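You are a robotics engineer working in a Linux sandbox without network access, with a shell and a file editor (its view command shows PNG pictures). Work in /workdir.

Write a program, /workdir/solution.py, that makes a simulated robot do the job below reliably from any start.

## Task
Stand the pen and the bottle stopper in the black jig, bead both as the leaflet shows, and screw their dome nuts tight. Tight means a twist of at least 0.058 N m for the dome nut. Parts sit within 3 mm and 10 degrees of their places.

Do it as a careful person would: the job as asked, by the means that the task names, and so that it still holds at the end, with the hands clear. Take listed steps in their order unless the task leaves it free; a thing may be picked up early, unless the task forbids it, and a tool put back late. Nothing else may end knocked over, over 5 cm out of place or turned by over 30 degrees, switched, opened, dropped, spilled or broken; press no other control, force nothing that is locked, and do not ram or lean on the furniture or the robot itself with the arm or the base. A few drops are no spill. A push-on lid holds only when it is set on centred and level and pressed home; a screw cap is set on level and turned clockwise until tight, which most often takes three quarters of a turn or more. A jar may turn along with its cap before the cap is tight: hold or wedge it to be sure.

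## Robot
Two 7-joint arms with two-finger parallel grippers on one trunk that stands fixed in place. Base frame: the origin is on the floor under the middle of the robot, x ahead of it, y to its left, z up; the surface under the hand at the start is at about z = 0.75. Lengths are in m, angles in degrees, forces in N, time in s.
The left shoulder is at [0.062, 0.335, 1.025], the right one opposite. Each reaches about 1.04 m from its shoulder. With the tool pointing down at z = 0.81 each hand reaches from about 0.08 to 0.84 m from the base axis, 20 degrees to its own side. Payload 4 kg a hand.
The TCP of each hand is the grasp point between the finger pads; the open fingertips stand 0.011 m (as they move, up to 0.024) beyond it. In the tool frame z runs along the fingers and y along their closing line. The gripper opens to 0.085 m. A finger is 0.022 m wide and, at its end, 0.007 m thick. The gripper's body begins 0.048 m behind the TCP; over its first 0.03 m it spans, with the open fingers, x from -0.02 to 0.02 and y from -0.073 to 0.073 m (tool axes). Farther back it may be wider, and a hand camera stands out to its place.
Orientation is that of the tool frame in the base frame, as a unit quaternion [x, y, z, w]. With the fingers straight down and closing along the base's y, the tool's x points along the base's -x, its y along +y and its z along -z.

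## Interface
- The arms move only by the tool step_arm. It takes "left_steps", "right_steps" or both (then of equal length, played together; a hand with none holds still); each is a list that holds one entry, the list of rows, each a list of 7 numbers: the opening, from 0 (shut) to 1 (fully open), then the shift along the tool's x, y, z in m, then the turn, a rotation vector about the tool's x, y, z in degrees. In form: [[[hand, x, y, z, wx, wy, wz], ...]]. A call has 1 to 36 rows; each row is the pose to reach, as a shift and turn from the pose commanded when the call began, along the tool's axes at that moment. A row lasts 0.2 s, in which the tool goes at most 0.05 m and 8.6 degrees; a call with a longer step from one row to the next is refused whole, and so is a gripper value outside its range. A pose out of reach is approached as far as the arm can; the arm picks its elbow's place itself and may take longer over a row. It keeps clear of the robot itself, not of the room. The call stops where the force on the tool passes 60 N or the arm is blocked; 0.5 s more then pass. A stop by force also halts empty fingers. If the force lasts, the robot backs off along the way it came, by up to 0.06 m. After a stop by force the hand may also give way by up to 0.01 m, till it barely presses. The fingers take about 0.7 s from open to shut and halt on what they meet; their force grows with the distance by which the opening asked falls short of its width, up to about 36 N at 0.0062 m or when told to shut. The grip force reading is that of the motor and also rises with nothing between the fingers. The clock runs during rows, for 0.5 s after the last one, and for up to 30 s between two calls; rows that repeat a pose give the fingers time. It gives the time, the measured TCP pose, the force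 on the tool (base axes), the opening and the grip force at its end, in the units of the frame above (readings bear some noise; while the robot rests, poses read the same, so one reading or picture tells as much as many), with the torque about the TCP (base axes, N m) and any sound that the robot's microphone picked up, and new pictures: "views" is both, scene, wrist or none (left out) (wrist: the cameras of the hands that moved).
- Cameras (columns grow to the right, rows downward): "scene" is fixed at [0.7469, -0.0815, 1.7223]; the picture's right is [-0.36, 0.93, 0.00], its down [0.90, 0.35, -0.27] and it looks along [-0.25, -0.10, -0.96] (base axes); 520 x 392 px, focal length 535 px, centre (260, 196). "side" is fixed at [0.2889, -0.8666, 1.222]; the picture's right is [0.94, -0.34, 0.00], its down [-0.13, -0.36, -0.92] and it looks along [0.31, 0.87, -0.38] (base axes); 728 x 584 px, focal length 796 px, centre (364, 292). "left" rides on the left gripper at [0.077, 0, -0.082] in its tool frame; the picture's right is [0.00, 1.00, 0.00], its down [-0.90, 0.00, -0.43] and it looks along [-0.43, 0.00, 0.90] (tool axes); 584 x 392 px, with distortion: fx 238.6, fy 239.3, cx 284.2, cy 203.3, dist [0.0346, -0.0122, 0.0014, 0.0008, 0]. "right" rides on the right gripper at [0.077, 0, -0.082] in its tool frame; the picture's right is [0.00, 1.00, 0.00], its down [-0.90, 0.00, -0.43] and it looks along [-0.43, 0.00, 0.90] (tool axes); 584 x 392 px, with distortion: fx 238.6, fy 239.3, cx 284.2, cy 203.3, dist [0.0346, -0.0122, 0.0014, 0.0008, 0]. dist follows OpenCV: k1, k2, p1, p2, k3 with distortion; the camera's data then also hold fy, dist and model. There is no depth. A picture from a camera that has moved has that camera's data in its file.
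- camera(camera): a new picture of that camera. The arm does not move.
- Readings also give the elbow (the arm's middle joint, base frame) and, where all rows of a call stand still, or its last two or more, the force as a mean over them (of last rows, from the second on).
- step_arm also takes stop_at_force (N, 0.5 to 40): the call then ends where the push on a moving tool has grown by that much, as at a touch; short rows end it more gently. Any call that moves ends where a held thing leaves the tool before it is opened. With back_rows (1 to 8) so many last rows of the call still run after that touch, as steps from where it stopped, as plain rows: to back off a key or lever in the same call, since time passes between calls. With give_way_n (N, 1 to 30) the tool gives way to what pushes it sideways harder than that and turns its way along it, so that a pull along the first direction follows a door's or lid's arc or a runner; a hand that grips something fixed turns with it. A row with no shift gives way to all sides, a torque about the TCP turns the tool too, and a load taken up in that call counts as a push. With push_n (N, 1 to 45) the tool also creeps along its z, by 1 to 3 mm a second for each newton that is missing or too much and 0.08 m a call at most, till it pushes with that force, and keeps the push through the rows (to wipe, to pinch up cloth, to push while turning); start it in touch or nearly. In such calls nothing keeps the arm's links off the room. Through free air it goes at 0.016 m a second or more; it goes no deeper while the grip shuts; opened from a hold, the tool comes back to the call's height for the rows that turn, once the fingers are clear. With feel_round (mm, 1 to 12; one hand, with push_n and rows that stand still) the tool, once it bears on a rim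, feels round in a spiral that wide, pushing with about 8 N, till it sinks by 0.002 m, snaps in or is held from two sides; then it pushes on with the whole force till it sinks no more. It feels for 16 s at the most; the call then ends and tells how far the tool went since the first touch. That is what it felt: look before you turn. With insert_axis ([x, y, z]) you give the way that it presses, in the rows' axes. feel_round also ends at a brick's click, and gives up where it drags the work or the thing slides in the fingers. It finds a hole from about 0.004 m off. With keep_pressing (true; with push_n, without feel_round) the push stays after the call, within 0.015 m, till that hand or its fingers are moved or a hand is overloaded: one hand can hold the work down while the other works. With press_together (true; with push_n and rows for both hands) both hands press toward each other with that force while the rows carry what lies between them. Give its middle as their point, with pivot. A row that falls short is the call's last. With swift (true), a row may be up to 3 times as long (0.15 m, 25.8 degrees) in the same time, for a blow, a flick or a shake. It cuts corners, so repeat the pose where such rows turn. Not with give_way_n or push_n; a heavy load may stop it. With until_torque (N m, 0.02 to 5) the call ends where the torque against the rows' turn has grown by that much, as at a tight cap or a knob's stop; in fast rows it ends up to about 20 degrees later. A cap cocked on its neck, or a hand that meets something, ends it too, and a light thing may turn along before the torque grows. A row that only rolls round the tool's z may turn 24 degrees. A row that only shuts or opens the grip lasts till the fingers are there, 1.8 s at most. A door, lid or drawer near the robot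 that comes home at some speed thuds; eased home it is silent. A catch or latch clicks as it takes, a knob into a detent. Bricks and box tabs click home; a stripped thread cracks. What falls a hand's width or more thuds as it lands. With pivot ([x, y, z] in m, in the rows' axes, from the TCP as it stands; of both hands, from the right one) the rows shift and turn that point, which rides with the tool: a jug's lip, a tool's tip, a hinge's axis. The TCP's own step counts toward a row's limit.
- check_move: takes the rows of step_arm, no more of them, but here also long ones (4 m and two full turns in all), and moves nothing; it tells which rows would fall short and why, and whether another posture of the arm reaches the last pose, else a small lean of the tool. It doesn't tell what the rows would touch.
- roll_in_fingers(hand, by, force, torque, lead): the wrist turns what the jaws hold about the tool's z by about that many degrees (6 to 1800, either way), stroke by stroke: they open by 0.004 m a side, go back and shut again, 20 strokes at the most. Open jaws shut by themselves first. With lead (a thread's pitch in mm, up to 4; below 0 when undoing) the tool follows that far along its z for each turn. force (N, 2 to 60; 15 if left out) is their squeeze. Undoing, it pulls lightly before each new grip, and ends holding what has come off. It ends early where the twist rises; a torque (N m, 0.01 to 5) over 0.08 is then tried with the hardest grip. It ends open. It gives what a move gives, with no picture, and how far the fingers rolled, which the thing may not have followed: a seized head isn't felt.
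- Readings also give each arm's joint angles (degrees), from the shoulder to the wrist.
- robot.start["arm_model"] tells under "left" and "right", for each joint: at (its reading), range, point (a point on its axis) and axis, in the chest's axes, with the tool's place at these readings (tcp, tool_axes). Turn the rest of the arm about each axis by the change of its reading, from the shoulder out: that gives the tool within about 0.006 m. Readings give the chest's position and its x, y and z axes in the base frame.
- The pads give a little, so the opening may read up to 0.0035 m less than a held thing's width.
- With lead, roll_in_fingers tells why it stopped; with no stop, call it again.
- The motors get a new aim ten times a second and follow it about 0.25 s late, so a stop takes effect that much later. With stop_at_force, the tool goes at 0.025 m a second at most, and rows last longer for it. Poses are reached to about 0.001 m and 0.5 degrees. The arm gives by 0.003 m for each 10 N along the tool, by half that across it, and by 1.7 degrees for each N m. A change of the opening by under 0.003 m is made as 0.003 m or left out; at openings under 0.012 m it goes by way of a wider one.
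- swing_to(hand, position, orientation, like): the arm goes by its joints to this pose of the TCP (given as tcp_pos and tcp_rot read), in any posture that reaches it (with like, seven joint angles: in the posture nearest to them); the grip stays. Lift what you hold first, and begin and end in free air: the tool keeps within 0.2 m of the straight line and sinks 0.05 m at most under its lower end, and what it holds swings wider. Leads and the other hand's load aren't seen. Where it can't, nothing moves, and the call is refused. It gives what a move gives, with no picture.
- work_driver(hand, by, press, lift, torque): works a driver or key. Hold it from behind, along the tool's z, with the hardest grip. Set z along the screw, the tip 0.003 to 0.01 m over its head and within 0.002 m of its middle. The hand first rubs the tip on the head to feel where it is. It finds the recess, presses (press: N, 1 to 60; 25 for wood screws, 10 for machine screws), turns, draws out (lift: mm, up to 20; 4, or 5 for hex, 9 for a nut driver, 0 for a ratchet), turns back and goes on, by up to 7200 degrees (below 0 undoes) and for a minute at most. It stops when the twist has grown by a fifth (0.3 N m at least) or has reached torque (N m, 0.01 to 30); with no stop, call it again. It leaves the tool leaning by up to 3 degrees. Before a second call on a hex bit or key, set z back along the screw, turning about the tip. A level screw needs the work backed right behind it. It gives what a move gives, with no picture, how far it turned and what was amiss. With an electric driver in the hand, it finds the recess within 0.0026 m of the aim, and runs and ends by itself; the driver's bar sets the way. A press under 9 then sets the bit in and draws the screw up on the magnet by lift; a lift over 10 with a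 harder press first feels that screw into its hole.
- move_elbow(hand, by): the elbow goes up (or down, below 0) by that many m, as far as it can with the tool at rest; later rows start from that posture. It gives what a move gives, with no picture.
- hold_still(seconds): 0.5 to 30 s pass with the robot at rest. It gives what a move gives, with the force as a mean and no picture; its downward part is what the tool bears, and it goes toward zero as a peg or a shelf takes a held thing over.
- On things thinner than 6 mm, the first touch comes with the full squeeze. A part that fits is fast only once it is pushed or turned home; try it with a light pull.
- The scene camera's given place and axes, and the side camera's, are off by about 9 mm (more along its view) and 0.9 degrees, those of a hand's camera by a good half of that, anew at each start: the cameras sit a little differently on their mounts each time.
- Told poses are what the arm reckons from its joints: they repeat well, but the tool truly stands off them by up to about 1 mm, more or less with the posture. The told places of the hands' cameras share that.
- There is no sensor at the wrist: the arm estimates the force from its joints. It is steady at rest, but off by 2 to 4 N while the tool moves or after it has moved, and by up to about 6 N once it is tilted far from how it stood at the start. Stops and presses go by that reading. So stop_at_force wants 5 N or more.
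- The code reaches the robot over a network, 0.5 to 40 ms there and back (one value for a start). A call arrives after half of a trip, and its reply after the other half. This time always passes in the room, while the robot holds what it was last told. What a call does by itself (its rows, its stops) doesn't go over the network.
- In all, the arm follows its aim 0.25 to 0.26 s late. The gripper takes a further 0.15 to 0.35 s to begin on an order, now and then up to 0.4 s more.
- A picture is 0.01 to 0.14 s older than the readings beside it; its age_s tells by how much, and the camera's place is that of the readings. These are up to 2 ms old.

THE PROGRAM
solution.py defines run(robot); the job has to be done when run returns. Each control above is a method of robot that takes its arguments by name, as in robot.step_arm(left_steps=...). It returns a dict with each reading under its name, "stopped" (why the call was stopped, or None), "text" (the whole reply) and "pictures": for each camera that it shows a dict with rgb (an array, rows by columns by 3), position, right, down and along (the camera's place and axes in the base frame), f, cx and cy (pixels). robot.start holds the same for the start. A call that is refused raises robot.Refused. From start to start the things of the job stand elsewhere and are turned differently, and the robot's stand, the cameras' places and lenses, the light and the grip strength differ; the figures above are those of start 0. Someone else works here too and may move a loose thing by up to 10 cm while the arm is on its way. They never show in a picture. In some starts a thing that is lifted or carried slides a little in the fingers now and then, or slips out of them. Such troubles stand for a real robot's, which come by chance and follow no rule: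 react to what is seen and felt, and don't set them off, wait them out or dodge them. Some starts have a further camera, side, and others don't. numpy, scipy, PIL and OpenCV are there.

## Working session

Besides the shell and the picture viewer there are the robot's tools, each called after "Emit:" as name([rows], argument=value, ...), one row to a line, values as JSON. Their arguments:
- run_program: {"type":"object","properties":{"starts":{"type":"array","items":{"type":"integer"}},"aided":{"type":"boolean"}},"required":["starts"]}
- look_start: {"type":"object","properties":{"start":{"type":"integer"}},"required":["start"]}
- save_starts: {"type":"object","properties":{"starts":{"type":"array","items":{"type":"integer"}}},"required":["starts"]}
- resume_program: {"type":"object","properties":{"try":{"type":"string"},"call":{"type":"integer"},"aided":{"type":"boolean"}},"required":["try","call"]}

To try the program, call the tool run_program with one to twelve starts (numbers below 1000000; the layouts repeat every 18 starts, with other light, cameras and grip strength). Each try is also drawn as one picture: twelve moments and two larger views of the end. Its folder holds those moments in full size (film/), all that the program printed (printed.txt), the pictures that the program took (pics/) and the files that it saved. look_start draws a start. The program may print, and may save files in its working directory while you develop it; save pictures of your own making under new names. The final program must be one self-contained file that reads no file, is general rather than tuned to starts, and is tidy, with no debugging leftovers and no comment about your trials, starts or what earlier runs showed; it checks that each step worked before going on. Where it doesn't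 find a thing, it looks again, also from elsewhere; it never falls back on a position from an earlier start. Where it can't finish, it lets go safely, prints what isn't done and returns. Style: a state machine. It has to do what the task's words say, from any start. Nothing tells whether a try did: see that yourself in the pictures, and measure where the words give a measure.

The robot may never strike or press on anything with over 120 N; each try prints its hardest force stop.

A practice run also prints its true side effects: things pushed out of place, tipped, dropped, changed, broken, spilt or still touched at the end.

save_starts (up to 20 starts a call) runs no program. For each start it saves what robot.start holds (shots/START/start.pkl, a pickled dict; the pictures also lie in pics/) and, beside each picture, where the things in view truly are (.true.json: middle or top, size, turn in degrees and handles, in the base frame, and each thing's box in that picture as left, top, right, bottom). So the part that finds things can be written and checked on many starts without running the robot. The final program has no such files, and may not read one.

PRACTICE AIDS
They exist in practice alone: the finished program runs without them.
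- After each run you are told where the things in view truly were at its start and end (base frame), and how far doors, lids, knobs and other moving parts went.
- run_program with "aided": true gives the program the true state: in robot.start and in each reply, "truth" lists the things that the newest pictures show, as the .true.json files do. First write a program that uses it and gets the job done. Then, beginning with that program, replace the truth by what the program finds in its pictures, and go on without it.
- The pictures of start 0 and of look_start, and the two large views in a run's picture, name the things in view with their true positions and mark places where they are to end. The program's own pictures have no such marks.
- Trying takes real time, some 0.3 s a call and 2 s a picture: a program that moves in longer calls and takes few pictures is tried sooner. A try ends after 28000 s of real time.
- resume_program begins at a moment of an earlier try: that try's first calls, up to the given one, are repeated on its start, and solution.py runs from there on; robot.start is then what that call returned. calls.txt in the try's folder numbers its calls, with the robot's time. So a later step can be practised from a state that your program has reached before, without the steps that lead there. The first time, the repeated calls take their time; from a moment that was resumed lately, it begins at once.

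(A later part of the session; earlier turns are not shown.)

```bash
cd /workdir && sed -n 1,300p src/d_job.py
```

```text
# ---------------------------------------------------------------- planning


def either_way(*angles):
    return (0, *(sign * angle for angle in angles for sign in (1, -1)))


def opening_for(kind):
    return SHAPES[kind].width + (0.014 if kind in BEADS else 0.020)


def ranked(options):
    """Of options (cost, gap, item) the items that touch nothing, the cheapest and least crowded first."""
    options = [(cost + 20 * max(0.015 - gap, 0), item) for cost, gap, item in options if gap > 0.5 * MM]
    return [item for _, item in sorted(options, key=lambda option: option[0])]


def first_way(arm, options, purpose):
    """Of options (cost, gap, path) the best path that the arm can follow."""
    for path in ranked(options):
        if arm.postures(path):
            return path
    raise Trouble(f"the {arm.name} arm has no way to {purpose}")


def standing(held, place, heading):
    """The pose with this heading in which a held part stands upright at a place."""
    R = align(held.axis, EZ)
    return Pose.putting(held.base, place, turn(EZ, heading - 90 - bearing(R[:, 1])) @ R)


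def sights(pose, up, back, aside=0.035):
    """Two poses, above, behind and to either side of a pose, from which the camera judges depth."""
    middle = pose.moved(EZ * up - unit(np.cross(EZ, pose.R[:, 1])) * back)
    return [middle.moved(unit(flat(pose.R[:, 1])) * shift) for shift in (aside, -aside)]


def overlooking(arm, place, height, heading=0):
    """A pose at that height from which the hand's camera has a place before it."""
    back = turn(EZ, heading) @ EX * (0.04 + 0.15 * (height - MAT))
    return arm.high(Pose(at(place, height) - back, lean(heading, 20)), height)


@dataclass
class Grasp:
    """How an arm takes a part: the pose, and the part as it then sits in the tool frame."""
    arm: Arm
    pose: Pose
    held: Thing
    onward: list = field(default_factory=list)  # poses that the arm is to follow next without a change of posture

    @property
    def thing(self):
        return self.held.outside(self.pose)

    @property
    def opening(self):
        return opening_for(self.held.kind)

    @property
    def lifted(self):
        return self.pose.moved(EZ * 0.022)

    @cached_property
    def hovers(self):
        """Poses from which the part is looked at before it is taken."""
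        if self.held.kind in BEADS:
            return [self.arm.high(sights(self.pose, 0.035, 0.025, 0)[0], 0)]
        far, near = sorted(sights(self.pose, 0.07, 0.02, 0.025), key=self.arm.chain.slack)
        reached = self.arm.high(far, 0)
        return [near.moved(reached.p - far.p), reached]

    @cached_property
    def path(self):
        return [self.arm.high(self.hovers[0]), *self.hovers, self.lifted, self.pose, self.lifted, self.arm.high(self.lifted)]


def grasp_poses(arm, thing, ground):
    """Poses, each with a cost, at which the fingers can close on a part."""
    if thing.upright:
        for tilt, swerve in product((20, 27), either_way(15, 30, 50, 70, 90)):
            heading = arm.heading(thing.base) + swerve
            corner = thing.base - turn(EZ, heading) @ EX * 0.005 + EZ * 0.0012
            yield 0.02 * (tilt - 20) + 0.001 * abs(swerve), Pose.putting(CORNER, corner, lean(heading, tilt))
        return
    socket = SOCKETS[thing.kind]
    for tilt, roll in product((45, 40, 50, 35), either_way(3, 6, 9, 12, 15)):
        spot = thing.base + thing.axis * (socket.grasp + 2 * PAD * np.cos(np.radians(tilt)))
        rolled = turn(thing.axis, roll)
        bite = min(socket.bite, spot[2] - ground - 0.0012 - opening_for(thing.kind) / 2 * abs(np.sin(np.radians(roll))))
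        R = rolled @ lean(bearing(-thing.axis), tilt)
        yield 0.004 * abs(tilt - 45) + 0.01 * abs(roll), Pose.putting(CORNER, spot - rolled @ EZ * bite, R)


def stand_ways(bench, arm, held, post):
    """Paths: high over the socket, just over it, and as deep into it as the fingers may go."""
    socket = post.socket
    for swerve in either_way(20, 40, 60):
        over = standing(held, at(post.place, socket.top), arm.heading(post.place) + 180 - 10 * arm.chain.side + swerve)
        fingers = over.world([CORNER, CORNER * (-1, 1, 1)])[:, 2].min()
        deep = over.moved(-EZ * min(socket.top - socket.foot + 0.001, fingers - socket.top - 0.0015))
        away = deep.moved(-deep.R[:, 2] * 0.06)
        gap = bench.clearance(trace([over, deep, away], 0.02), opening_for(held.kind), [post])
        watching = [cost for cost, pose in watch_poses(arm.partner, post, over) if arm.partner.chain.slack(pose) > 0.02]
        if watching:
            path = [arm.high(over, CRUISE + 0.03), over.moved(EZ * 0.018), deep, away]
            yield 0.002 * abs(swerve) + min(watching), gap, path


def thread_ways(bench, arm, held, post):
    """Paths: high over the rod, two sights of it, the bead on its tip, and the bead on its seat."""
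    for swerve in either_way(10, 20, 30, 45):
        over = standing(held, at(post.place, post.tip), arm.heading(post.place) + swerve)
        seat = over.moved(EZ * (post.seat - post.tip))
        path = [*sights(over, 0.012, 0.022), over, seat]
        gap = bench.clearance(trace(path, 0.02), opening_for(held.kind), [post])
        yield 0.002 * abs(swerve), gap, [arm.high(path[0]), *path]


def watch_poses(arm, post, other):
    """Poses, each with a cost, from which the camera looks across the fingers of the other hand at a socket."""
    facing = other.R[:, 1] * np.sign(other.R[:, 1] @ (post.place - arm.chain.shoulder))
    for swerve, distance, tilt in product(either_way(15, 30, 45), (0.14, 0.17), (80, 70)):
        heading = bearing(facing) + swerve
        pose = Pose(at(post.place, MAT + 0.134) - turn(EZ, heading) @ EX * distance, lean(heading, tilt))
        yield 0.003 * abs(swerve) + 3 * distance - 0.003 * tilt, pose


def watch_ways(bench, arm, post, other):
    for cost, pose in watch_poses(arm, post, other):
        path = [arm.high(pose), pose]
        yield cost, bench.clearance(trace(path, 0.03), STROKE), path


def hold_ways(bench, arm, post):
    """Paths: high, behind the standing part, and with the fingers round it just above the socket."""
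    for heading, tilt in product(either_way(10, 20, 30, 40), (80, 75)):
        hold = Pose.putting([0, 0, 0.012], at(post.place, HOLD), lean(heading, tilt))
        behind = hold.moved(-hold.R[:, 2] * 0.05)
        gap = bench.clearance([behind, hold], opening_for(post.name) + 0.005, [post])
        cost = 0.002 * abs(heading - arm.heading(post.place)) + 0.02 * (80 - tilt)
        yield cost, gap + 0.003, [arm.high(behind, CRUISE + 0.01), behind, hold]


def turn_ways(arm, post):
    """Paths: high, two sights of the nut, over it, and with the fingers round it as upright as reach allows."""
    heading = arm.heading(post.place)
    for tilt in np.arange(0, 10, 0.5):
        grip = Pose.putting([0, 0, FINGERTIP + 0.002], at(post.place, post.tip - 0.003), lean(heading, tilt))
        over = Pose.putting([0, 0, FINGERTIP], at(post.place, post.tip + 0.022), lean(heading, tilt + 12))
        path = [*sights(over, 0, 0.012), over, grip.moved(EZ * 0.008), grip]
        yield tilt, np.inf, [arm.high(path[0]), *path]


# ---------------------------------------------------------------- the job


class State(Enum):
    ORIENT = "orient"
    SURVEY = "survey"
    CHOOSE = "choose"
    LOCATE = "locate"
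    PICK = "pick"
    STAND = "stand"
    SEAT = "seat"
    THREAD = "thread"
    TIGHTEN = "tighten"
    RECOVER = "recover"
    FINISH = "finish"
    DONE = "done"


class Job:
    """The state machine: each state is a method that returns the next state, or raises Trouble."""

    PATIENCE = 7              # troubles at one step before it is given up

    def __init__(self, robot):
        self.link, self.bench = Link(robot), Bench()
        self.arms = [Arm(self.link, self.bench, name) for name in ("left", "right")]
        self.arms[0].partner, self.arms[1].partner = self.arms[::-1]
        self.post = None      # the post that is worked on
        self.grasp = None     # the grasp that is planned or made
        self.loaded = False
        self.looks = 0        # looks at a part that has not stayed in its place
        self.failed = []      # grasps that came to nothing
        self.troubles = Counter()

    def run(self, state=State.ORIENT):
        while state is not State.DONE:
            state = self.advance(state)

    def advance(self, state):
        try:
            return getattr(self, state.value)()
        except Trouble as trouble:
            print(f"{state.value}: {trouble}")
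            self.troubles[self.step(self.post)] += 1
            if state in (State.LOCATE, State.PICK):
                self.failed.append(self.grasp)
            return State.FINISH if self.troubles[self.step(self.post)] > self.PATIENCE + 2 else State.RECOVER

    @staticmethod
    def step(post):
        return post and (post.name, len(post.missing))

    @property
    def attempt(self):
        return self.troubles[self.step(self.post)]

    # ------------------------------------------------------------ looking

    def look_from(self, arm, pose):
        arm.partner.retire()
        arm.travel([arm.high(pose), pose])
        return arm.look()

    def orient(self):
        """Find the tray, and learn how the hands' cameras truly sit."""
        bench = self.bench
        for arm in self.arms:
            arm.grip(SIGHTING)
            arm.retire()
        for x, y in product((0.62, 0.45), either_way(0.25)):
            arm = self.arms[y < 0]
            tray, score = find_tray(self.look_from(arm, overlooking(arm, [x, y], CRUISE + 0.10)))
            if score > 1.1:
                break
        else:
            raise Trouble("the tray is not to be seen")
        for arm in (arm, arm.partner):
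            side = arm.chain.side
            views = [self.look_from(arm, overlooking(arm, tray.world([0, 0.05 * side, 0]), CRUISE + 0.02))]
            for swerve, shift in ((-30, 0.19), (30, 0.13)):
                place = tray.world([0, shift * side, 0])
                views.append(self.look_from(arm, overlooking(arm, place, MAT + 0.125, arm.heading(place) + swerve)))
            arm.mount, agreeing = calibrate(views, tray)
            if agreeing < 4:
                raise Trouble(f"the {arm.name} camera's views disagree")
            tray, _ = refine_frame(views[:1], tray_solids, tray, 0.02, TRAY[1])
        bench.tray = tray
        return State.SURVEY

    def note_jig(self, views):
        """Find the jig, first near its last place and then anywhere; it stands loose."""
        frame, score = find_jig(views, self.bench) if self.bench.jig else (None, 0)
        if score < 1.5:
            frame, score = find_jig(views, self.bench, anywhere=True)
        if score < 1.1:
            raise Trouble("the jig is not to be seen")
        self.bench.set_jig(frame)

    def note_beads(self, view):
        """Replace what is known of the beads in sight by what the view shows."""
        bench = self.bench
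        others = bench.columns([thing for thing in bench.loose if thing.kind in BEADS])
        view = view.covered(column_cloud(*column) for column in others)
        seen = find_beads(view, bench.tray)
        bench.loose = [thing for thing in bench.loose if thing.kind in LEAFLET or not (
            view.shows_well(thing.middle) or any(np.linalg.norm(thing.middle - new.middle) < 0.01 for new in seen))] + seen

    def survey(self):
        """Look over the tray with both hands, at each attempt from elsewhere."""
        bench, views = self.bench, []
        x, y, swerve = ((0, 0.10, 0), (0.03, 0.18, 30), (-0.05, 0.03, -20), (-0.04, 0.2, -20))[self.attempt % 4]
        for arm in sorted(self.arms, key=lambda arm: arm.waiting):
            side = arm.chain.side
            views.append(self.look_from(arm, overlooking(arm, bench.tray.world([x, y * side, 0]), CRUISE, -swerve * side)))
        self.note_jig(views)
        bench.loose = []
        for post in bench.posts.values():
            if not post.stands:
                found = filter(None, (find_lying(view, post.name, bench.tray) for view in views))
                bench.loose += sorted((thing for thing in found if thing.score > 1.0), key=lambda thing: -thing.score)[:1]
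        for view in views:
            self.note_beads(view)
        return State.CHOOSE

    # ------------------------------------------------------------ taking a part

    def choose(self):
        """Go on with the leaflet's next step."""
        posts = [post for post in self.bench.posts.values()
                 if not post.tight and self.troubles[self.step(post)] < self.PATIENCE]
        if not posts:
            return State.FINISH
        self.post = max(posts, key=lambda post: len(post.missing) or np.inf)
        if not self.post.missing:
            return State.TIGHTEN
        kind = self.post.missing[0]
        things = [thing for thing in self.bench.loose if thing.kind == kind]
        if not things:
            raise Trouble(f"no {kind} is to be seen")
        self.grasp = self.plan_grasp(things, self.arms)
        return State.LOCATE

    def ways(self, grasp):
        """The ways in which a held part may be put in its place."""
```

```bash
cd /workdir && sed -n 300,600p src/d_job.py; cat dev/v1.py; cat dev/ed.py
```

```text
        """The ways in which a held part may be put in its place."""
        ways = stand_ways if grasp.held.kind in LEAFLET else thread_ways
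        return ways(self.bench, grasp.arm, grasp.held, self.post)

    def plan_grasp(self, things, arms):
        """The best grasp of one of these parts that leads on to its place."""
        options = []
        for thing, arm in product(things, arms):
            errand = np.linalg.norm(flat(thing.base - arm.chain.shoulder)) + 0.3 * np.linalg.norm(flat(thing.base - self.post.place))
            for cost, pose in grasp_poses(arm, thing, self.bench.ground(thing.middle)):
                grasp = Grasp(arm, pose, thing.inside(pose))
                if min(map(arm.chain.slack, (pose, grasp.lifted))) > 0:
                    gap = self.bench.clearance(trace(grasp.path[:-2], 0.02), grasp.opening, [thing])
                    cost += 0.2 * sum(other.arm is arm and other.pose.near(pose, 0.02, 10) for other in self.failed)
                    options.append((cost + errand + 0.05 * arm.waiting, gap + 0.004 * (thing.kind in LEAFLET), grasp))
        grasps = ranked(options)
        for in_one_posture, grasp in product((True, False), grasps):
            if grasp.arm.postures(grasp.path):
                for path in ranked(self.ways(grasp)):
                    if grasp.arm.postures(grasp.path * in_one_posture + path):
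                        return replace(grasp, onward=path * in_one_posture)
        raise Trouble(f"there is no way to take the {things[0].kind}")

    def locate(self):
        """Look at the part from close by, and see that it is still where it was."""
        bench, grasp, arm, former = self.bench, self.grasp, self.grasp.arm, self.grasp.thing
        arm.partner.retire()
        arm.opening = grasp.opening
        arm.travel(grasp.path[:2], grasp.path[2:] + grasp.onward)
        views = [arm.look()]
        if former.kind in BEADS:
            self.note_beads(views[0])
            things = [thing for thing in bench.loose if thing.kind == former.kind]
        else:
            arm.move(grasp.hovers[1])
            views.append(arm.look())
            things = [thing for thing in [laid(views, former)] if thing.score > 1.2]
            for thing in things:
                bench.note_rests(thing)
            bench.loose = [other for other in bench.loose if other.kind != former.kind] + things
        things = [thing for thing in things if np.linalg.norm(thing.middle - former.middle) < 0.006]
        if not things:
            self.looks += 1
            if self.looks % 3 == 0:
                raise Trouble(f"the {former.kind} isn't where it was")
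            return State.CHOOSE if any(thing.kind == former.kind for thing in bench.loose) else State.SURVEY
        self.grasp = self.plan_grasp(things, [arm])
        return State.PICK if self.grasp.pose.near(grasp.pose, 0.02, 16) else State.LOCATE

    def check_load(self):
        arm, held = self.grasp.arm, self.grasp.held
        if not -0.0045 < arm.width - held.shape.width < 0.002:
            self.loaded = arm.width > 0.003
            raise Trouble(f"the fingers don't hold the {held.kind}")

    def pick(self):
        grasp, arm = self.grasp, self.grasp.arm
        arm.settle(grasp.lifted)
        if arm.feel(grasp.pose) and arm.pose.p[2] - grasp.pose.p[2] > 0.002:
            raise Trouble(f"something is in the way of the fingers at the {grasp.held.kind}")
        arm.grip(0)
        self.loaded = True
        self.check_load()
        self.bench.loose = [thing for thing in self.bench.loose if np.linalg.norm(thing.middle - grasp.thing.middle) > MM]
        arm.move(grasp.lifted, step=0.01)
        return State.THREAD if grasp.held.kind in BEADS else State.STAND

    def release(self):
        self.grasp.arm.grip(self.grasp.opening - 0.003)
        self.loaded = False

    # ------------------------------------------------------------ standing the pen and the stopper

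    def watch(self, arm):
        """A view from an arm that is set by the jig in it."""
        view, score = registered(arm.look(), self.bench)
        if score < 0.9:
            raise Trouble("the jig is not to be seen")
        return view

    def stand(self):
        """Stand the held part in its socket while the other hand watches from the side."""
        post, grasp, arm, watcher = self.post, self.grasp, self.grasp.arm, self.grasp.arm.partner
        path = first_way(arm, self.ways(grasp), "the socket")
        arm.travel(path[:1], path[1:])
        self.check_load()
        watcher.opening = STROKE
        watcher.travel(first_way(watcher, watch_ways(self.bench, watcher, post, path[1]), "watch the socket"))
        over = self.aim(path[1])
        try:
            self.insert(arm, post, grasp.held)
        except Trouble:
            arm.glide([arm.pose.raised_to(over.p[2])], 0.004, stop_at_force=10)
            raise
        self.release()
        post.stands = True
        return State.SEAT

    def aim(self, over):
        """Bring the held part upright over its socket, by what the other hand sees of it."""
        post, grasp, arm = self.post, self.grasp, self.grasp.arm
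        arm.settle(over)
        for _ in range(4):
            self.check_load()
            hand = arm.pose
            seen = refine_long([self.watch(arm.partner)], grasp.held.outside(hand), hand.R.T[::2], [hand.R[:, 1]], 0.012)
            if seen.score < 1.0:
                raise Trouble(f"the {post.name} is not to be seen in the fingers")
            across = hand.R[:, 1]
            seen = seen.moved(across * ((self.watch(arm).told.p - seen.base) @ across))
            grasp.held = seen.inside(hand)
            over = Pose.putting(grasp.held.base, at(post.place, post.socket.top + 0.008), align(seen.axis, EZ) @ hand.R)
            arm.settle(over)
            if np.linalg.norm(flat(seen.base - post.place)) < 0.002 and angle_between(seen.axis, EZ) < 3:
                return over
        raise Trouble(f"the {post.name} doesn't come to hang straight")

    def seat(self):
        """See that the part that was let go stands at its full depth; else take it once more and press it home."""
        post, grasp, arm = self.post, self.grasp, self.grasp.arm
        for _ in range(3):
            inserted = arm.pose
            arm.move(inserted.moved(-inserted.R[:, 2] * 0.06))
            view = self.watch(arm.partner)
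            part = find_post([view], post)
            proud = proudness(view, part)
            if part.score < 1.2:
                post.stands = False
                raise Trouble(f"the {post.name} doesn't stand")
            if proud < 0.0035:
                break
            arm.settle(inserted.moved(EZ * proud))
            arm.grip(0)
            with suppress(Trouble):
                self.insert(arm, post, part.moved(EZ * proud).inside(arm.pose))
            self.release()
        arm.partner.retire()
        return State.CHOOSE

    @staticmethod
    def insert(arm, post, held):
        """Lower a part into its socket, as deep as the fingers may go, and feel it past any catch."""
        socket, start = post.socket, arm.pose
        fingers = start.world([CORNER, CORNER * (-1, 1, 1)])[:, 2].min()
        way = min(start.world(held.base)[2] - socket.foot + 0.001, fingers - socket.top - 0.0015)
        if arm.feel(start.moved(-EZ * way), 12):
            for _ in range(4):
                before = arm.pose.p[2]
                arm.play([np.zeros(6)] * 3, push_n=10, feel_round=2, insert_axis=(-EZ @ arm.pose.R).tolist())
                if before - arm.pose.p[2] < 0.0007 or start.p[2] - arm.pose.p[2] > way - 0.002:
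                    break
        if start.p[2] - arm.pose.p[2] < way - 0.005:
            raise Trouble(f"the {post.name} doesn't go into its socket")

    # ------------------------------------------------------------ beading

    def sight_post(self, arm, path):
        """Look at the post from the path's two sights; gives the views and the place of the rod's tip."""
        arm.travel(path[:2], path[2:])
        views = [arm.look(0.12)]
        arm.move(path[2], step=0.025)
        views.append(arm.look(0.12))
        part = find_post(views, self.post)
        if part.score < 1.2:
            raise Trouble(f"the {self.post.name} is not to be seen in its socket")
        return views, at(part.base + part.axis * part.shape.length, self.post.tip)

    def thread(self):
        """Put the held bead or nut on the rod."""
        post, grasp, arm, kind = self.post, self.grasp, self.grasp.arm, self.grasp.held.kind
        views, tip = self.sight_post(arm, first_way(arm, self.ways(grasp), "the rod"))
        self.check_load()
        seen = find_held(views, grasp.held)
        held = grasp.held.moved(seen.middle - grasp.held.middle)
        over = Pose.putting(held.base, tip, arm.pose.R)
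        if kind == "nut":
            # The thread catches a nut at once, so one that has been on the rod's tip is never carried off.
            if not self.find_bore(arm, over, 0.0006, 0.0055):
                arm.feel(over.moved(-EZ * 0.0055))
        elif self.find_bore(arm, over, 0.004, 0.007):
            self.lower_bead(arm, post, held)
        else:
            raise Trouble(f"the {kind} doesn't go on the rod")
        self.release()
        post.beads.append(kind)
        arm.move(arm.pose.raised_to(over.p[2] + 0.025))
        return State.CHOOSE

    def find_bore(self, arm, over, least, most):
        """Come down on the rod's tip, at the aim and then round it, till the rod goes that far into the held part."""
        ring = [turn(EZ, angle) @ unit(flat(over.R[:, 0])) * 0.0028 for angle in (0, 180, 60, 240, 120, 300)]
        arm.settle(over.moved(EZ * 0.005))
        for miss, following in zip([np.zeros(3), *ring], [*ring, np.zeros(3)]):
            arm.feel(over.moved(miss - EZ * most))
            self.check_load()
            if over.p[2] - arm.pose.p[2] > least:
                return True
            arm.settle(arm.pose.raised_to(over.p[2] + 0.005), over.moved(following + EZ * 0.005))
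        return False

    @staticmethod
    def lower_bead(arm, post, held):
        """Slide the bead down the rod till it is felt to rest on the one below."""
        foot, point = arm.pose.world(held.base), at(post.place, post.socket.foot)
        seat = arm.pose.moved((point - foot) * (foot[2] - post.seat) / (foot[2] - point[2]))
        if seat.p[2] + 0.004 < arm.pose.p[2] and not arm.glide([seat.moved(EZ * 0.003)], 0.005, stop_at_force=8):
            return
        if not arm.feel(seat.moved(-EZ * 0.005)):
            arm.move(arm.pose.moved(foot - arm.pose.world(held.base) + EZ * 0.02), step=0.01)
            raise Trouble(f"the {held.kind} finds nothing to rest on")

    # ------------------------------------------------------------ tightening

    def tighten(self):
        """Hold the standing part with one hand and roll its nut tight with the other."""
        bench, post = self.bench, self.post
        turner = min(self.arms, key=lambda arm: np.linalg.norm(flat(post.place - arm.chain.shoulder)))
        holder = turner.partner
        turner.retire()
        above, behind, hold = first_way(holder, hold_ways(bench, holder, post), f"hold the {post.name}")
        holder.opening = opening_for(post.name) + 0.005
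        holder.travel([above, behind], [hold])
        self.watch(holder)
        try:
            holder.move(hold.moved(-hold.R[:, 2] * 0.02))
            holder.feel(hold)
            if abs(holder.grip(post.socket.squeeze) - SHAPES[post.name].width) > 0.005:
                raise Trouble(f"the fingers don't hold the {post.name}")
            self.roll_nut(turner, post)
        finally:
            holder.grip(opening_for(post.name) + 0.005)
            holder.move(behind)
        holder.look()
        post.tight = True
        return State.CHOOSE

    def roll_nut(self, arm, post):
        path = first_way(arm, turn_ways(arm, post), "the nut")
        arm.opening = opening_for("nut")
        views, tip = self.sight_post(arm, path)
        if find_post(views, replace(post, beads=post.beads[:-1])).score > find_post(views, post).score + 0.1:
            post.beads.pop()
            raise Trouble(f"the nut isn't on the {post.name}")
        over, near, grip = (pose.moved(flat(tip - post.place)) for pose in path[3:])
        try:
            arm.settle(over, near, grip)
            if abs(arm.grip(NUT.width - 0.0035) - NUT.width) > 0.002:
                raise Trouble("the fingers don't hold the nut")
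            stops = 0
            for _ in range(8):
                stops += "twist" in self.link.call("roll_in_fingers", hand=arm.name, by=1200, force=20,
                                                   torque=TIGHT, lead=PITCH)["text"]
                if stops == 3:
                    return
            raise Trouble("the nut doesn't get tight")
        finally:
            arm.grip(opening_for("nut"))
            rolled = grip.R.T @ arm.pose.R
            arm.move(*(Pose(pose.p, pose.R @ rolled) for pose in (near, over)))
            arm.retire()

    # ------------------------------------------------------------ setbacks and the end

    def put_back(self):
        """Set what is held down where it was taken."""
        grasp, arm = self.grasp, self.grasp.arm
        if not arm.pose.near(grasp.pose, 0.03, 5):
            arm.travel([arm.high(grasp.lifted), grasp.lifted], [grasp.pose])
        arm.feel(grasp.pose)
        self.release()

    def recover(self):
        """Come clear of the work, and start over with empty hands and a fresh look."""
        if self.loaded:
            self.grasp.arm.partner.retire()
            self.loaded = self.grasp.arm.width > 0.003
        if self.loaded:
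            self.put_back()
        return State.SURVEY if self.bench.tray else State.ORIENT

    def finish(self):
        for clear in [self.put_back] * self.loaded + [arm.retire for arm in self.arms]:
            try:
                clear()
            except Trouble as trouble:
                print(f"finish: {trouble}")
        for post in self.bench.posts.values():
            if post.tight:
                print(f"The {post.name} is beaded and its nut is tight.")
            else:
                print(f"Not done at the {post.name}: {', '.join(post.missing + ['tightening'])}.")
        return State.DONE


def run(robot):
    Job(robot).run()
import pickle,sys,time; sys.path.insert(0,'/workdir/dev')
from mont import *
for f in ('a_base','b_arm','c_vision','d_job'): exec(open(f'/workdir/src/{f}.py').read())
_w=open('/workdir/dev/wrap.py').read(); exec(_w[:_w.index('NOTES = []')])
_L={}
def log(run):
    if run not in _L: _L[run]=pickle.load(open(f'/workdir/runs/{run}/log.pkl','rb'))
    return _L[run]
class Replay:
    def __init__(s,run,e):
        n=int(run.split('start')[1]); s.start=dict(pickle.load(open(f'/workdir/shots/{n%18}/start.pkl','rb'))); s.read=e['read']; s.e=e
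    def camera(s,camera): return dict(pictures={camera:dict(s.e['pic'],rgb=cv2.imdecode(s.e['pic']['rgb'],1))})
def entry(run,n): return [e for e in log(run)['views'] if e['n']==n][0]
def load(run,n):
    e=entry(run,n); j=Job(Replay(run,e)); j.link.readings=e['read']; m0=[a.mount for a in j.arms]; restore(j,e['snap'])
    for a,m in zip(j.arms,m0):
        a.m0=m
        if run<'020': a.mount=MOUNTS.get((run,a.name),m)
    a=[a for a in j.arms if a.name==e['cam']][0]
    return a.look(),j
import os
MOUNTS={k:Pose(*v) for k,v in pickle.load(open('/workdir/v/mounts.pkl','rb')).items()} if os.path.exists('/workdir/v/mounts.pkl') else {}
def views(run,*states): return [e['n'] for e in log(run)['views'] if not states or e['state'] in states]
def truth(run,n,kind,p=None):
    c=[t for t in entry(run,n)['truth'] or [] if kind in t['name'].split()]
    return min(c,key=lambda t:0 if p is None else np.linalg.norm(np.array(t['centre'])-p),default=None)
def overlay(v,solids=(),centre=None,r=25,s=5,label='',mask=False):
    im=np.clip(v.colour[:,:,::-1],0,255).astype(np.uint8).copy()
    if mask: im[cv2.morphologyEx(v.free,cv2.MORPH_GRADIENT,np.ones((2,2)))>0]=(255,0,255)
    if centre is None: x0=y0=0
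    else:
        u,w=v.project(centre); x0=int(np.clip(u-r,0,im.shape[1]-2*r)); y0=int(np.clip(w-r,0,im.shape[0]-2*r)); im=im[y0:y0+2*r,x0:x0+2*r]
    im=up(im,s)
    for S in solids:
        P,W=outline(v,S)
        for (a,b),w in zip(v.project(P),W):
            c=(int((a-x0+0.5)*s),int((b-y0+0.5)*s))
            if abs(c[0])<1e4 and abs(c[1])<1e4: cv2.rectangle(im,(c[0]-(s>3),c[1]-(s>3)),c,(0,255,0) if not w[2:].any() else (0,0,255),-1)
    cv2.putText(im,label,(3,14),0,0.45,(0,0,0),3); cv2.putText(im,label,(3,14),0,0.45,(255,255,255),1)
    return im
def calls(run,a,b):
    for n,st,c,ar,r in log(run)['calls']:
        if a<=n<=b and c!='camera':
            h='left' if 'left_steps' in ar or ar.get('hand')=='left' else 'right'
            print(n,st,c,h[0],{k:v for k,v in ar.items() if k in('stop_at_force','push_n')},r['clock'],r[h+'_tcp_pos'],r[h+'_ft_force'],r[h+'_gripper_width'],(r['stopped'] or '')[:60])
def sub(f,*pairs):
    p=f'/workdir/src/{f}.py'; s=open(p).read()
    for a,b in zip(pairs[::2],pairs[1::2]):
        assert s.count(a)==1,(s.count(a),a)
        s=s.replace(a,b)
    open(p,'w').write(s)
def between(f,a,b,new):
    p=f'/workdir/src/{f}.py'; s=open(p).read(); assert s.count(a)==1,(s.count(a),a)
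    i=s.index(a); j=s.index(b,i+1) if b else len(s)
    open(p,'w').write(s[:i]+new+s[j:])
```

```bash
cd /workdir && grep -v '^$' runs/021_start0/printed.txt | cut -c1-260
```

```text
0 55 orient  tray [590.0, -67.0] -0.6 s2.7 | cal [0.9, -36.6, -102.7] [-0.19, 0.08, -0.6] n12 | cal [1.6, -32.6, -111.0] [0.26, -0.03, 0.53] n10 (13s)
25 69 survey pen~:2.8(67) stop~:2.0(1) gold:3.2(2) gold:3.0(2) gold:3.2(1) silv:2.8(2) silv:3.2(0) teal:3.0(1) gold:3.0(1) whit:3.7(1) yell:2.5(1) purp:2.7(1) blue:2.9(1) pink:2.4(1) nut:2.2(1) nut:1.6(1) jig [595.1, -70.6] -0.4 s2.6 (4s)
30 69 choose == pen pen left [689.0, 0.0, 794.0]  (1s)
30 86 locate s1.6 err [13.2, 60.5, 0.0] tilt 90 long [0.1, -4.9, 0.0] t0.5 s1.6 err [13.2, 60.5, 0.0] tilt 90 | long [2.3, 1.8, 0.0] t3.9 s1.3 err [17.4, 67.0, -12.5] tilt 90 (2s)
pick: something is in the way of the fingers at the pen
36 91 pick w 0.0317 feel T18.0 (0s)
39 91 recover   (0s)
39 102 survey pen~:2.8(1) stop~:2.1(1) gold:3.0(1) purp:2.8(1) nut:2.1(1) silv:2.2(3) gold:3.2(1) silv:2.6(1) yell:3.6(1) gold:3.1(1) gold:2.8(1) teal:3.1(2) pink:3.0(1) nut:2.3(1) blue:2.9(2) whit:2.8(3) jig [0.3, 0.7] -0.1 s2.4 (3s)
45 102 choose == pen pen right [677.0, -64.0, 794.0]  (1s)
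45 113 locate s2.4 err [0.5, -0.1, 0.0] tilt 90 long [-0.7, -0.7, 0.0] t0.1 s2.4 err [0.5, -0.1, 0.0] tilt 90 | long [-0.6, 3.1, 0.0] t1.5 s1.6 err [1.6, 3.8, -12.5] tilt 90 (2s)
51 123 pick w 0.0109 feel f0.1 (0s)
56 146 stand  reg [2.4, 1.0, -0.1] s2.2 | long [2.1, 0.7, -1.0] t0.5 s1.9 err [1.5, 1.0, -0.8] tilt 0 | reg [0.4, -0.2, 1.6] s2.7 | feel f-0.4 (1s)
66 155 seat  reg [2.1, 1.0, -0.3] s2.3 | post tip [0.9, 0.3] s2.1 err [1.0, 0.3, -0.0] tilt 0 | proud -0.5 (0s)
71 155 choose == stopper stopper right [512.0, -79.0, 794.0]  (1s)
71 162 locate s2.3 err [0.3, -0.9, 0.0] tilt 90 long [-0.7, -0.1, 0.0] t1.2 s2.3 err [0.3, -0.9, 0.0] tilt 90 | long [0.0, 1.0, 0.0] t0.8 s1.9 err [0.7, 0.2, -5.5] tilt 90 (2s)
75 172 pick w 0.024 feel f0.4 (0s)
   ! 98 220.3 the right tool went since the first touch: [0.0002, -0.0005, -0.0021]
80 222 stand  reg [2.0, -0.2, -0.1] s1.7 | long [2.5, -0.3, 0.3] t0.3 s1.7 err [1.2, -0.3, 0.5] tilt 2 | reg [0.2, -0.7, 1.4] s2.3 | reg [2.0, -0.2, -0.1] s1.7 | long [0.0, -0.0, -0.1] t0.7 s1.6 err [-0.2, -0.8, 1.0] tilt 2 | reg [0.1, -1.0, 1.5] s2.3 | feel T
99 236 seat  reg [1.7, 0.0, -0.4] s1.2 | post tip [0.4, -0.0] s1.7 err [-0.5, -0.9, -0.0] tilt 0 | proud -0.4 (0s)
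105 236 choose == pen pink right [570.0, -205.0, 784.0]  (1s)
105 246 locate s3.6 err [-0.3, 0.1, 0.5] tilt 0  (2s)
110 255 pick w 0.0176 feel f0.4 (0s)
115 270 thread  post tip [-0.2, -0.6] s2.4 err [0.6, -0.2, -0.0] tilt 0 | held [-1.2, 0.1, -0.9] t0 s2.7 err [-0.6, -0.6, 0.3] tilt 1 | feel f0.2 | feel T5.6 (0s)
125 270 choose == stopper silver right [523.0, -205.0, 780.0]  (1s)
125 274 locate s3.2 err [-0.1, 0.3, 0.0] tilt 0  (1s)
127 283 pick w 0.0131 feel f-0.5 (0s)
132 299 thread  post tip [0.2, 0.9] s3.8 err [-0.5, -0.3, -0.0] tilt 0 | held [0.7, 0.0, 0.5] t8 s3.7 err [-0.4, 0.1, -0.4] tilt 1 | feel f-0.2 | feel T5.4 (0s)
143 299 choose == pen gold right [546.0, -259.0, 780.0]  (1s)
143 303 locate s4.0 err [-0.1, 0.1, 0.0] tilt 0  (1s)
145 310 pick w 0.0136 feel f-0.0 (0s)
149 326 thread  post tip [0.3, -0.7] s2.9 err [0.8, -0.4, -0.0] tilt 0 | held [-0.7, 0.0, -0.5] t12 s3.7 err [0.2, 0.3, 0.7] tilt 0 | feel f0.0 | feel T4.9 (0s)
160 326 choose == stopper teal left [523.0, 64.0, 784.0]  (1s)
160 334 locate s2.8 err [-0.8, -0.2, 0.5] tilt 0  (1s)
163 343 pick w 0.0176 feel f0.3 (0s)
168 359 thread  post tip [0.8, 0.1] s2.7 err [-0.0, 0.1, -0.0] tilt 0 | held [-0.6, 0.0, -0.5] t0 s2.6 err [-0.1, -0.8, -0.3] tilt 1 | feel f-0.5 | feel T6.1 (0s)
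179 359 choose == pen white left [594.0, 120.0, 783.0]  (1s)
179 363 locate s4.4 err [-1.1, 0.1, 0.0] tilt 0  (2s)
181 372 pick w 0.0157 feel f-0.0 (0s)
185 387 thread  post tip [-0.4, -1.2] s2.2 err [0.5, -1.2, -0.0] tilt 0 | held [0.1, 0.1, 0.1] t0 s1.3 err [-0.8, 0.3, -0.8] tilt 0 | feel f0.1 | feel T4.3 (0s)
196 387 choose == stopper gold right [594.0, -260.0, 780.0]  (1s)
196 394 locate s3.9 err [-0.1, 0.3, 0.0] tilt 0  (1s)
199 403 pick w 0.0141 feel f-0.0 (0s)
204 418 thread  post tip [1.3, 0.5] s3.0 err [0.1, 0.5, -0.0] tilt 1 | held [0.2, 0.0, 0.2] t12 s4.1 err [0.4, -0.3, 0.3] tilt 1 | feel f0.2 | feel T6.4 (0s)
215 418 choose == pen gold right [642.0, -260.0, 780.0]  (1s)
215 422 locate s3.7 err [-0.1, 0.3, 0.0] tilt 0  (1s)
217 431 pick w 0.0141 feel f-0.0 (0s)
222 445 thread  post tip [0.3, -0.3] s2.7 err [0.9, -0.1, -0.0] tilt 0 | held [0.4, 0.1, 0.3] t12 s3.6 err [-0.7, 0.6, -0.4] tilt 1 | feel f0.0 | feel T4.5 (0s)
232 445 choose == stopper blue left [617.0, 65.0, 783.0]  (1s)
232 452 locate s2.8 err [-0.7, -0.2, 0.0] tilt 0  (1s)
235 462 pick w 0.0157 feel f-0.2 (0s)
240 476 thread  post tip [1.5, 0.3] s2.5 err [0.4, 0.2, -0.0] tilt 1 | held [-0.1, 0.0, -0.1] t0 s2.1 err [-0.7, -0.2, -0.3] tilt 0 | feel f0.3 | feel T6.0 (0s)
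250 476 choose == pen purple left [642.0, 120.0, 784.0]  (1s)
250 479 locate s2.6 err [-1.0, -0.4, 0.5] tilt 0  (1s)
252 488 pick w 0.0176 feel f-0.0 (0s)
257 503 thread  post tip [-0.8, -1.0] s2.4 err [-0.0, -1.1, -0.0] tilt 0 | held [-0.1, -0.1, -0.1] t0 s2.8 err [-0.4, -0.2, 0.2] tilt 0 | feel f-0.6 | feel T4.7 (0s)
268 503 choose == stopper gold left [665.0, 66.0, 780.0]  (1s)
268 506 locate s3.3 err [-0.6, -0.2, 0.0] tilt 0  (1s)
270 515 pick w 0.0128 feel f-0.0 (0s)
275 529 thread  post tip [2.0, -0.4] s2.4 err [0.5, -0.2, -0.0] tilt 1 | held [0.7, 0.0, 0.6] t12 s3.1 err [-0.2, 0.3, -0.2] tilt 0 | feel f0.1 | feel T6.0 (0s)
286 529 choose == pen silver left [570.0, 65.0, 780.0]  (1s)
286 533 locate s2.8 err [-0.3, -0.2, 0.0] tilt 0  (1s)
288 542 pick w 0.0131 feel f0.7 (0s)
293 556 thread  post tip [-0.6, -1.3] s2.5 err [0.1, -1.3, -0.0] tilt 0 | held [0.0, 0.1, 0.0] t12 s2.7 err [-0.5, -0.6, 1.0] tilt 1 | feel f0.4 | feel T5.7 (0s)
304 556 choose == stopper yellow right [618.0, -205.0, 784.0]  (1s)
304 567 locate s3.6 err [-0.2, 0.3, 0.5] tilt 0  (2s)
309 576 pick w 0.0184 feel f0.1 (0s)
314 590 thread  post tip [3.0, -1.6] s2.8 err [1.0, -1.0, -1.0] tilt 2 | held [-0.8, 0.0, -0.6] t0 s3.5 err [-0.4, 0.0, 0.1] tilt 1 | feel f-0.0 | feel T6.7 (0s)
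325 590 choose == pen nut left [546.0, 120.0, 784.0]  (1s)
325 597 locate s2.7 err [-0.9, 0.3, 0.5] tilt 0  (1s)
328 606 pick w 0.0147 feel f-0.2 (0s)
   ! 340 614.8 heard: thud
333 616 thread  post tip [0.8, -1.3] s2.3 err [-0.2, -1.2, -0.0] tilt 1 | held [-0.2, -0.1, -0.1] t20 s2.5 err [-0.6, -0.0, -0.4] tilt 0 | feel T3.7 (0s)
341 616 choose   (0s)
tighten: the nut isn't on the pen
341 643 tighten  reg [0.6, -0.7, 1.2] s1.5 | feel f0.0 | post tip [-0.4, 1.8] s1.9 err [2.2, 0.5, -0.0] tilt 1 | post tip [-0.2, 1.1] s2.3 err [2.3, -0.1, -0.0] tilt 1 | post tip [-0.4, 1.8] s1.9 err [2.2, 0.5, -0.0] tilt 1 (1s)
357 643 recover   (0s)
357 662 survey nut:2.3(2) nut:2.1(3) jig [1.1, 0.0] 1.9 s1.6 (1s)
367 662 choose == pen nut right [667.0, -207.0, 784.0]  (1s)
367 666 locate s2.5 err [0.8, 0.1, 0.5] tilt 0  (1s)
369 675 pick w 0.0147 feel f-0.0 (0s)
   ! 381 684.4 heard: thud
374 685 thread  post tip [0.0, 0.7] s2.7 err [0.6, -0.9, -0.0] tilt 1 | held [-0.6, 0.0, -0.4] t8 s3.1 err [0.3, 0.8, 0.5] tilt 0 | feel T3.9 (0s)
382 685 choose   (0s)
tighten: the nut isn't on the pen
382 712 tighten  reg [0.4, -0.9, 1.2] s1.2 | feel f-0.9 | post tip [-0.0, 1.6] s1.8 err [2.2, 0.6, -0.0] tilt 1 | post tip [-0.2, 0.8] s2.2 err [2.0, -0.3, -0.0] tilt 1 | post tip [-0.0, 1.6] s1.8 err [2.2, 0.6, -0.0] tilt 1 (1s)
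396 712 recover   (0s)
396 744 survey nut:2.4(2) jig [-1.4, -0.8] 3.6 s1.8 (2s)
choose: there is no way to take the nut
409 744 choose   (0s)
```

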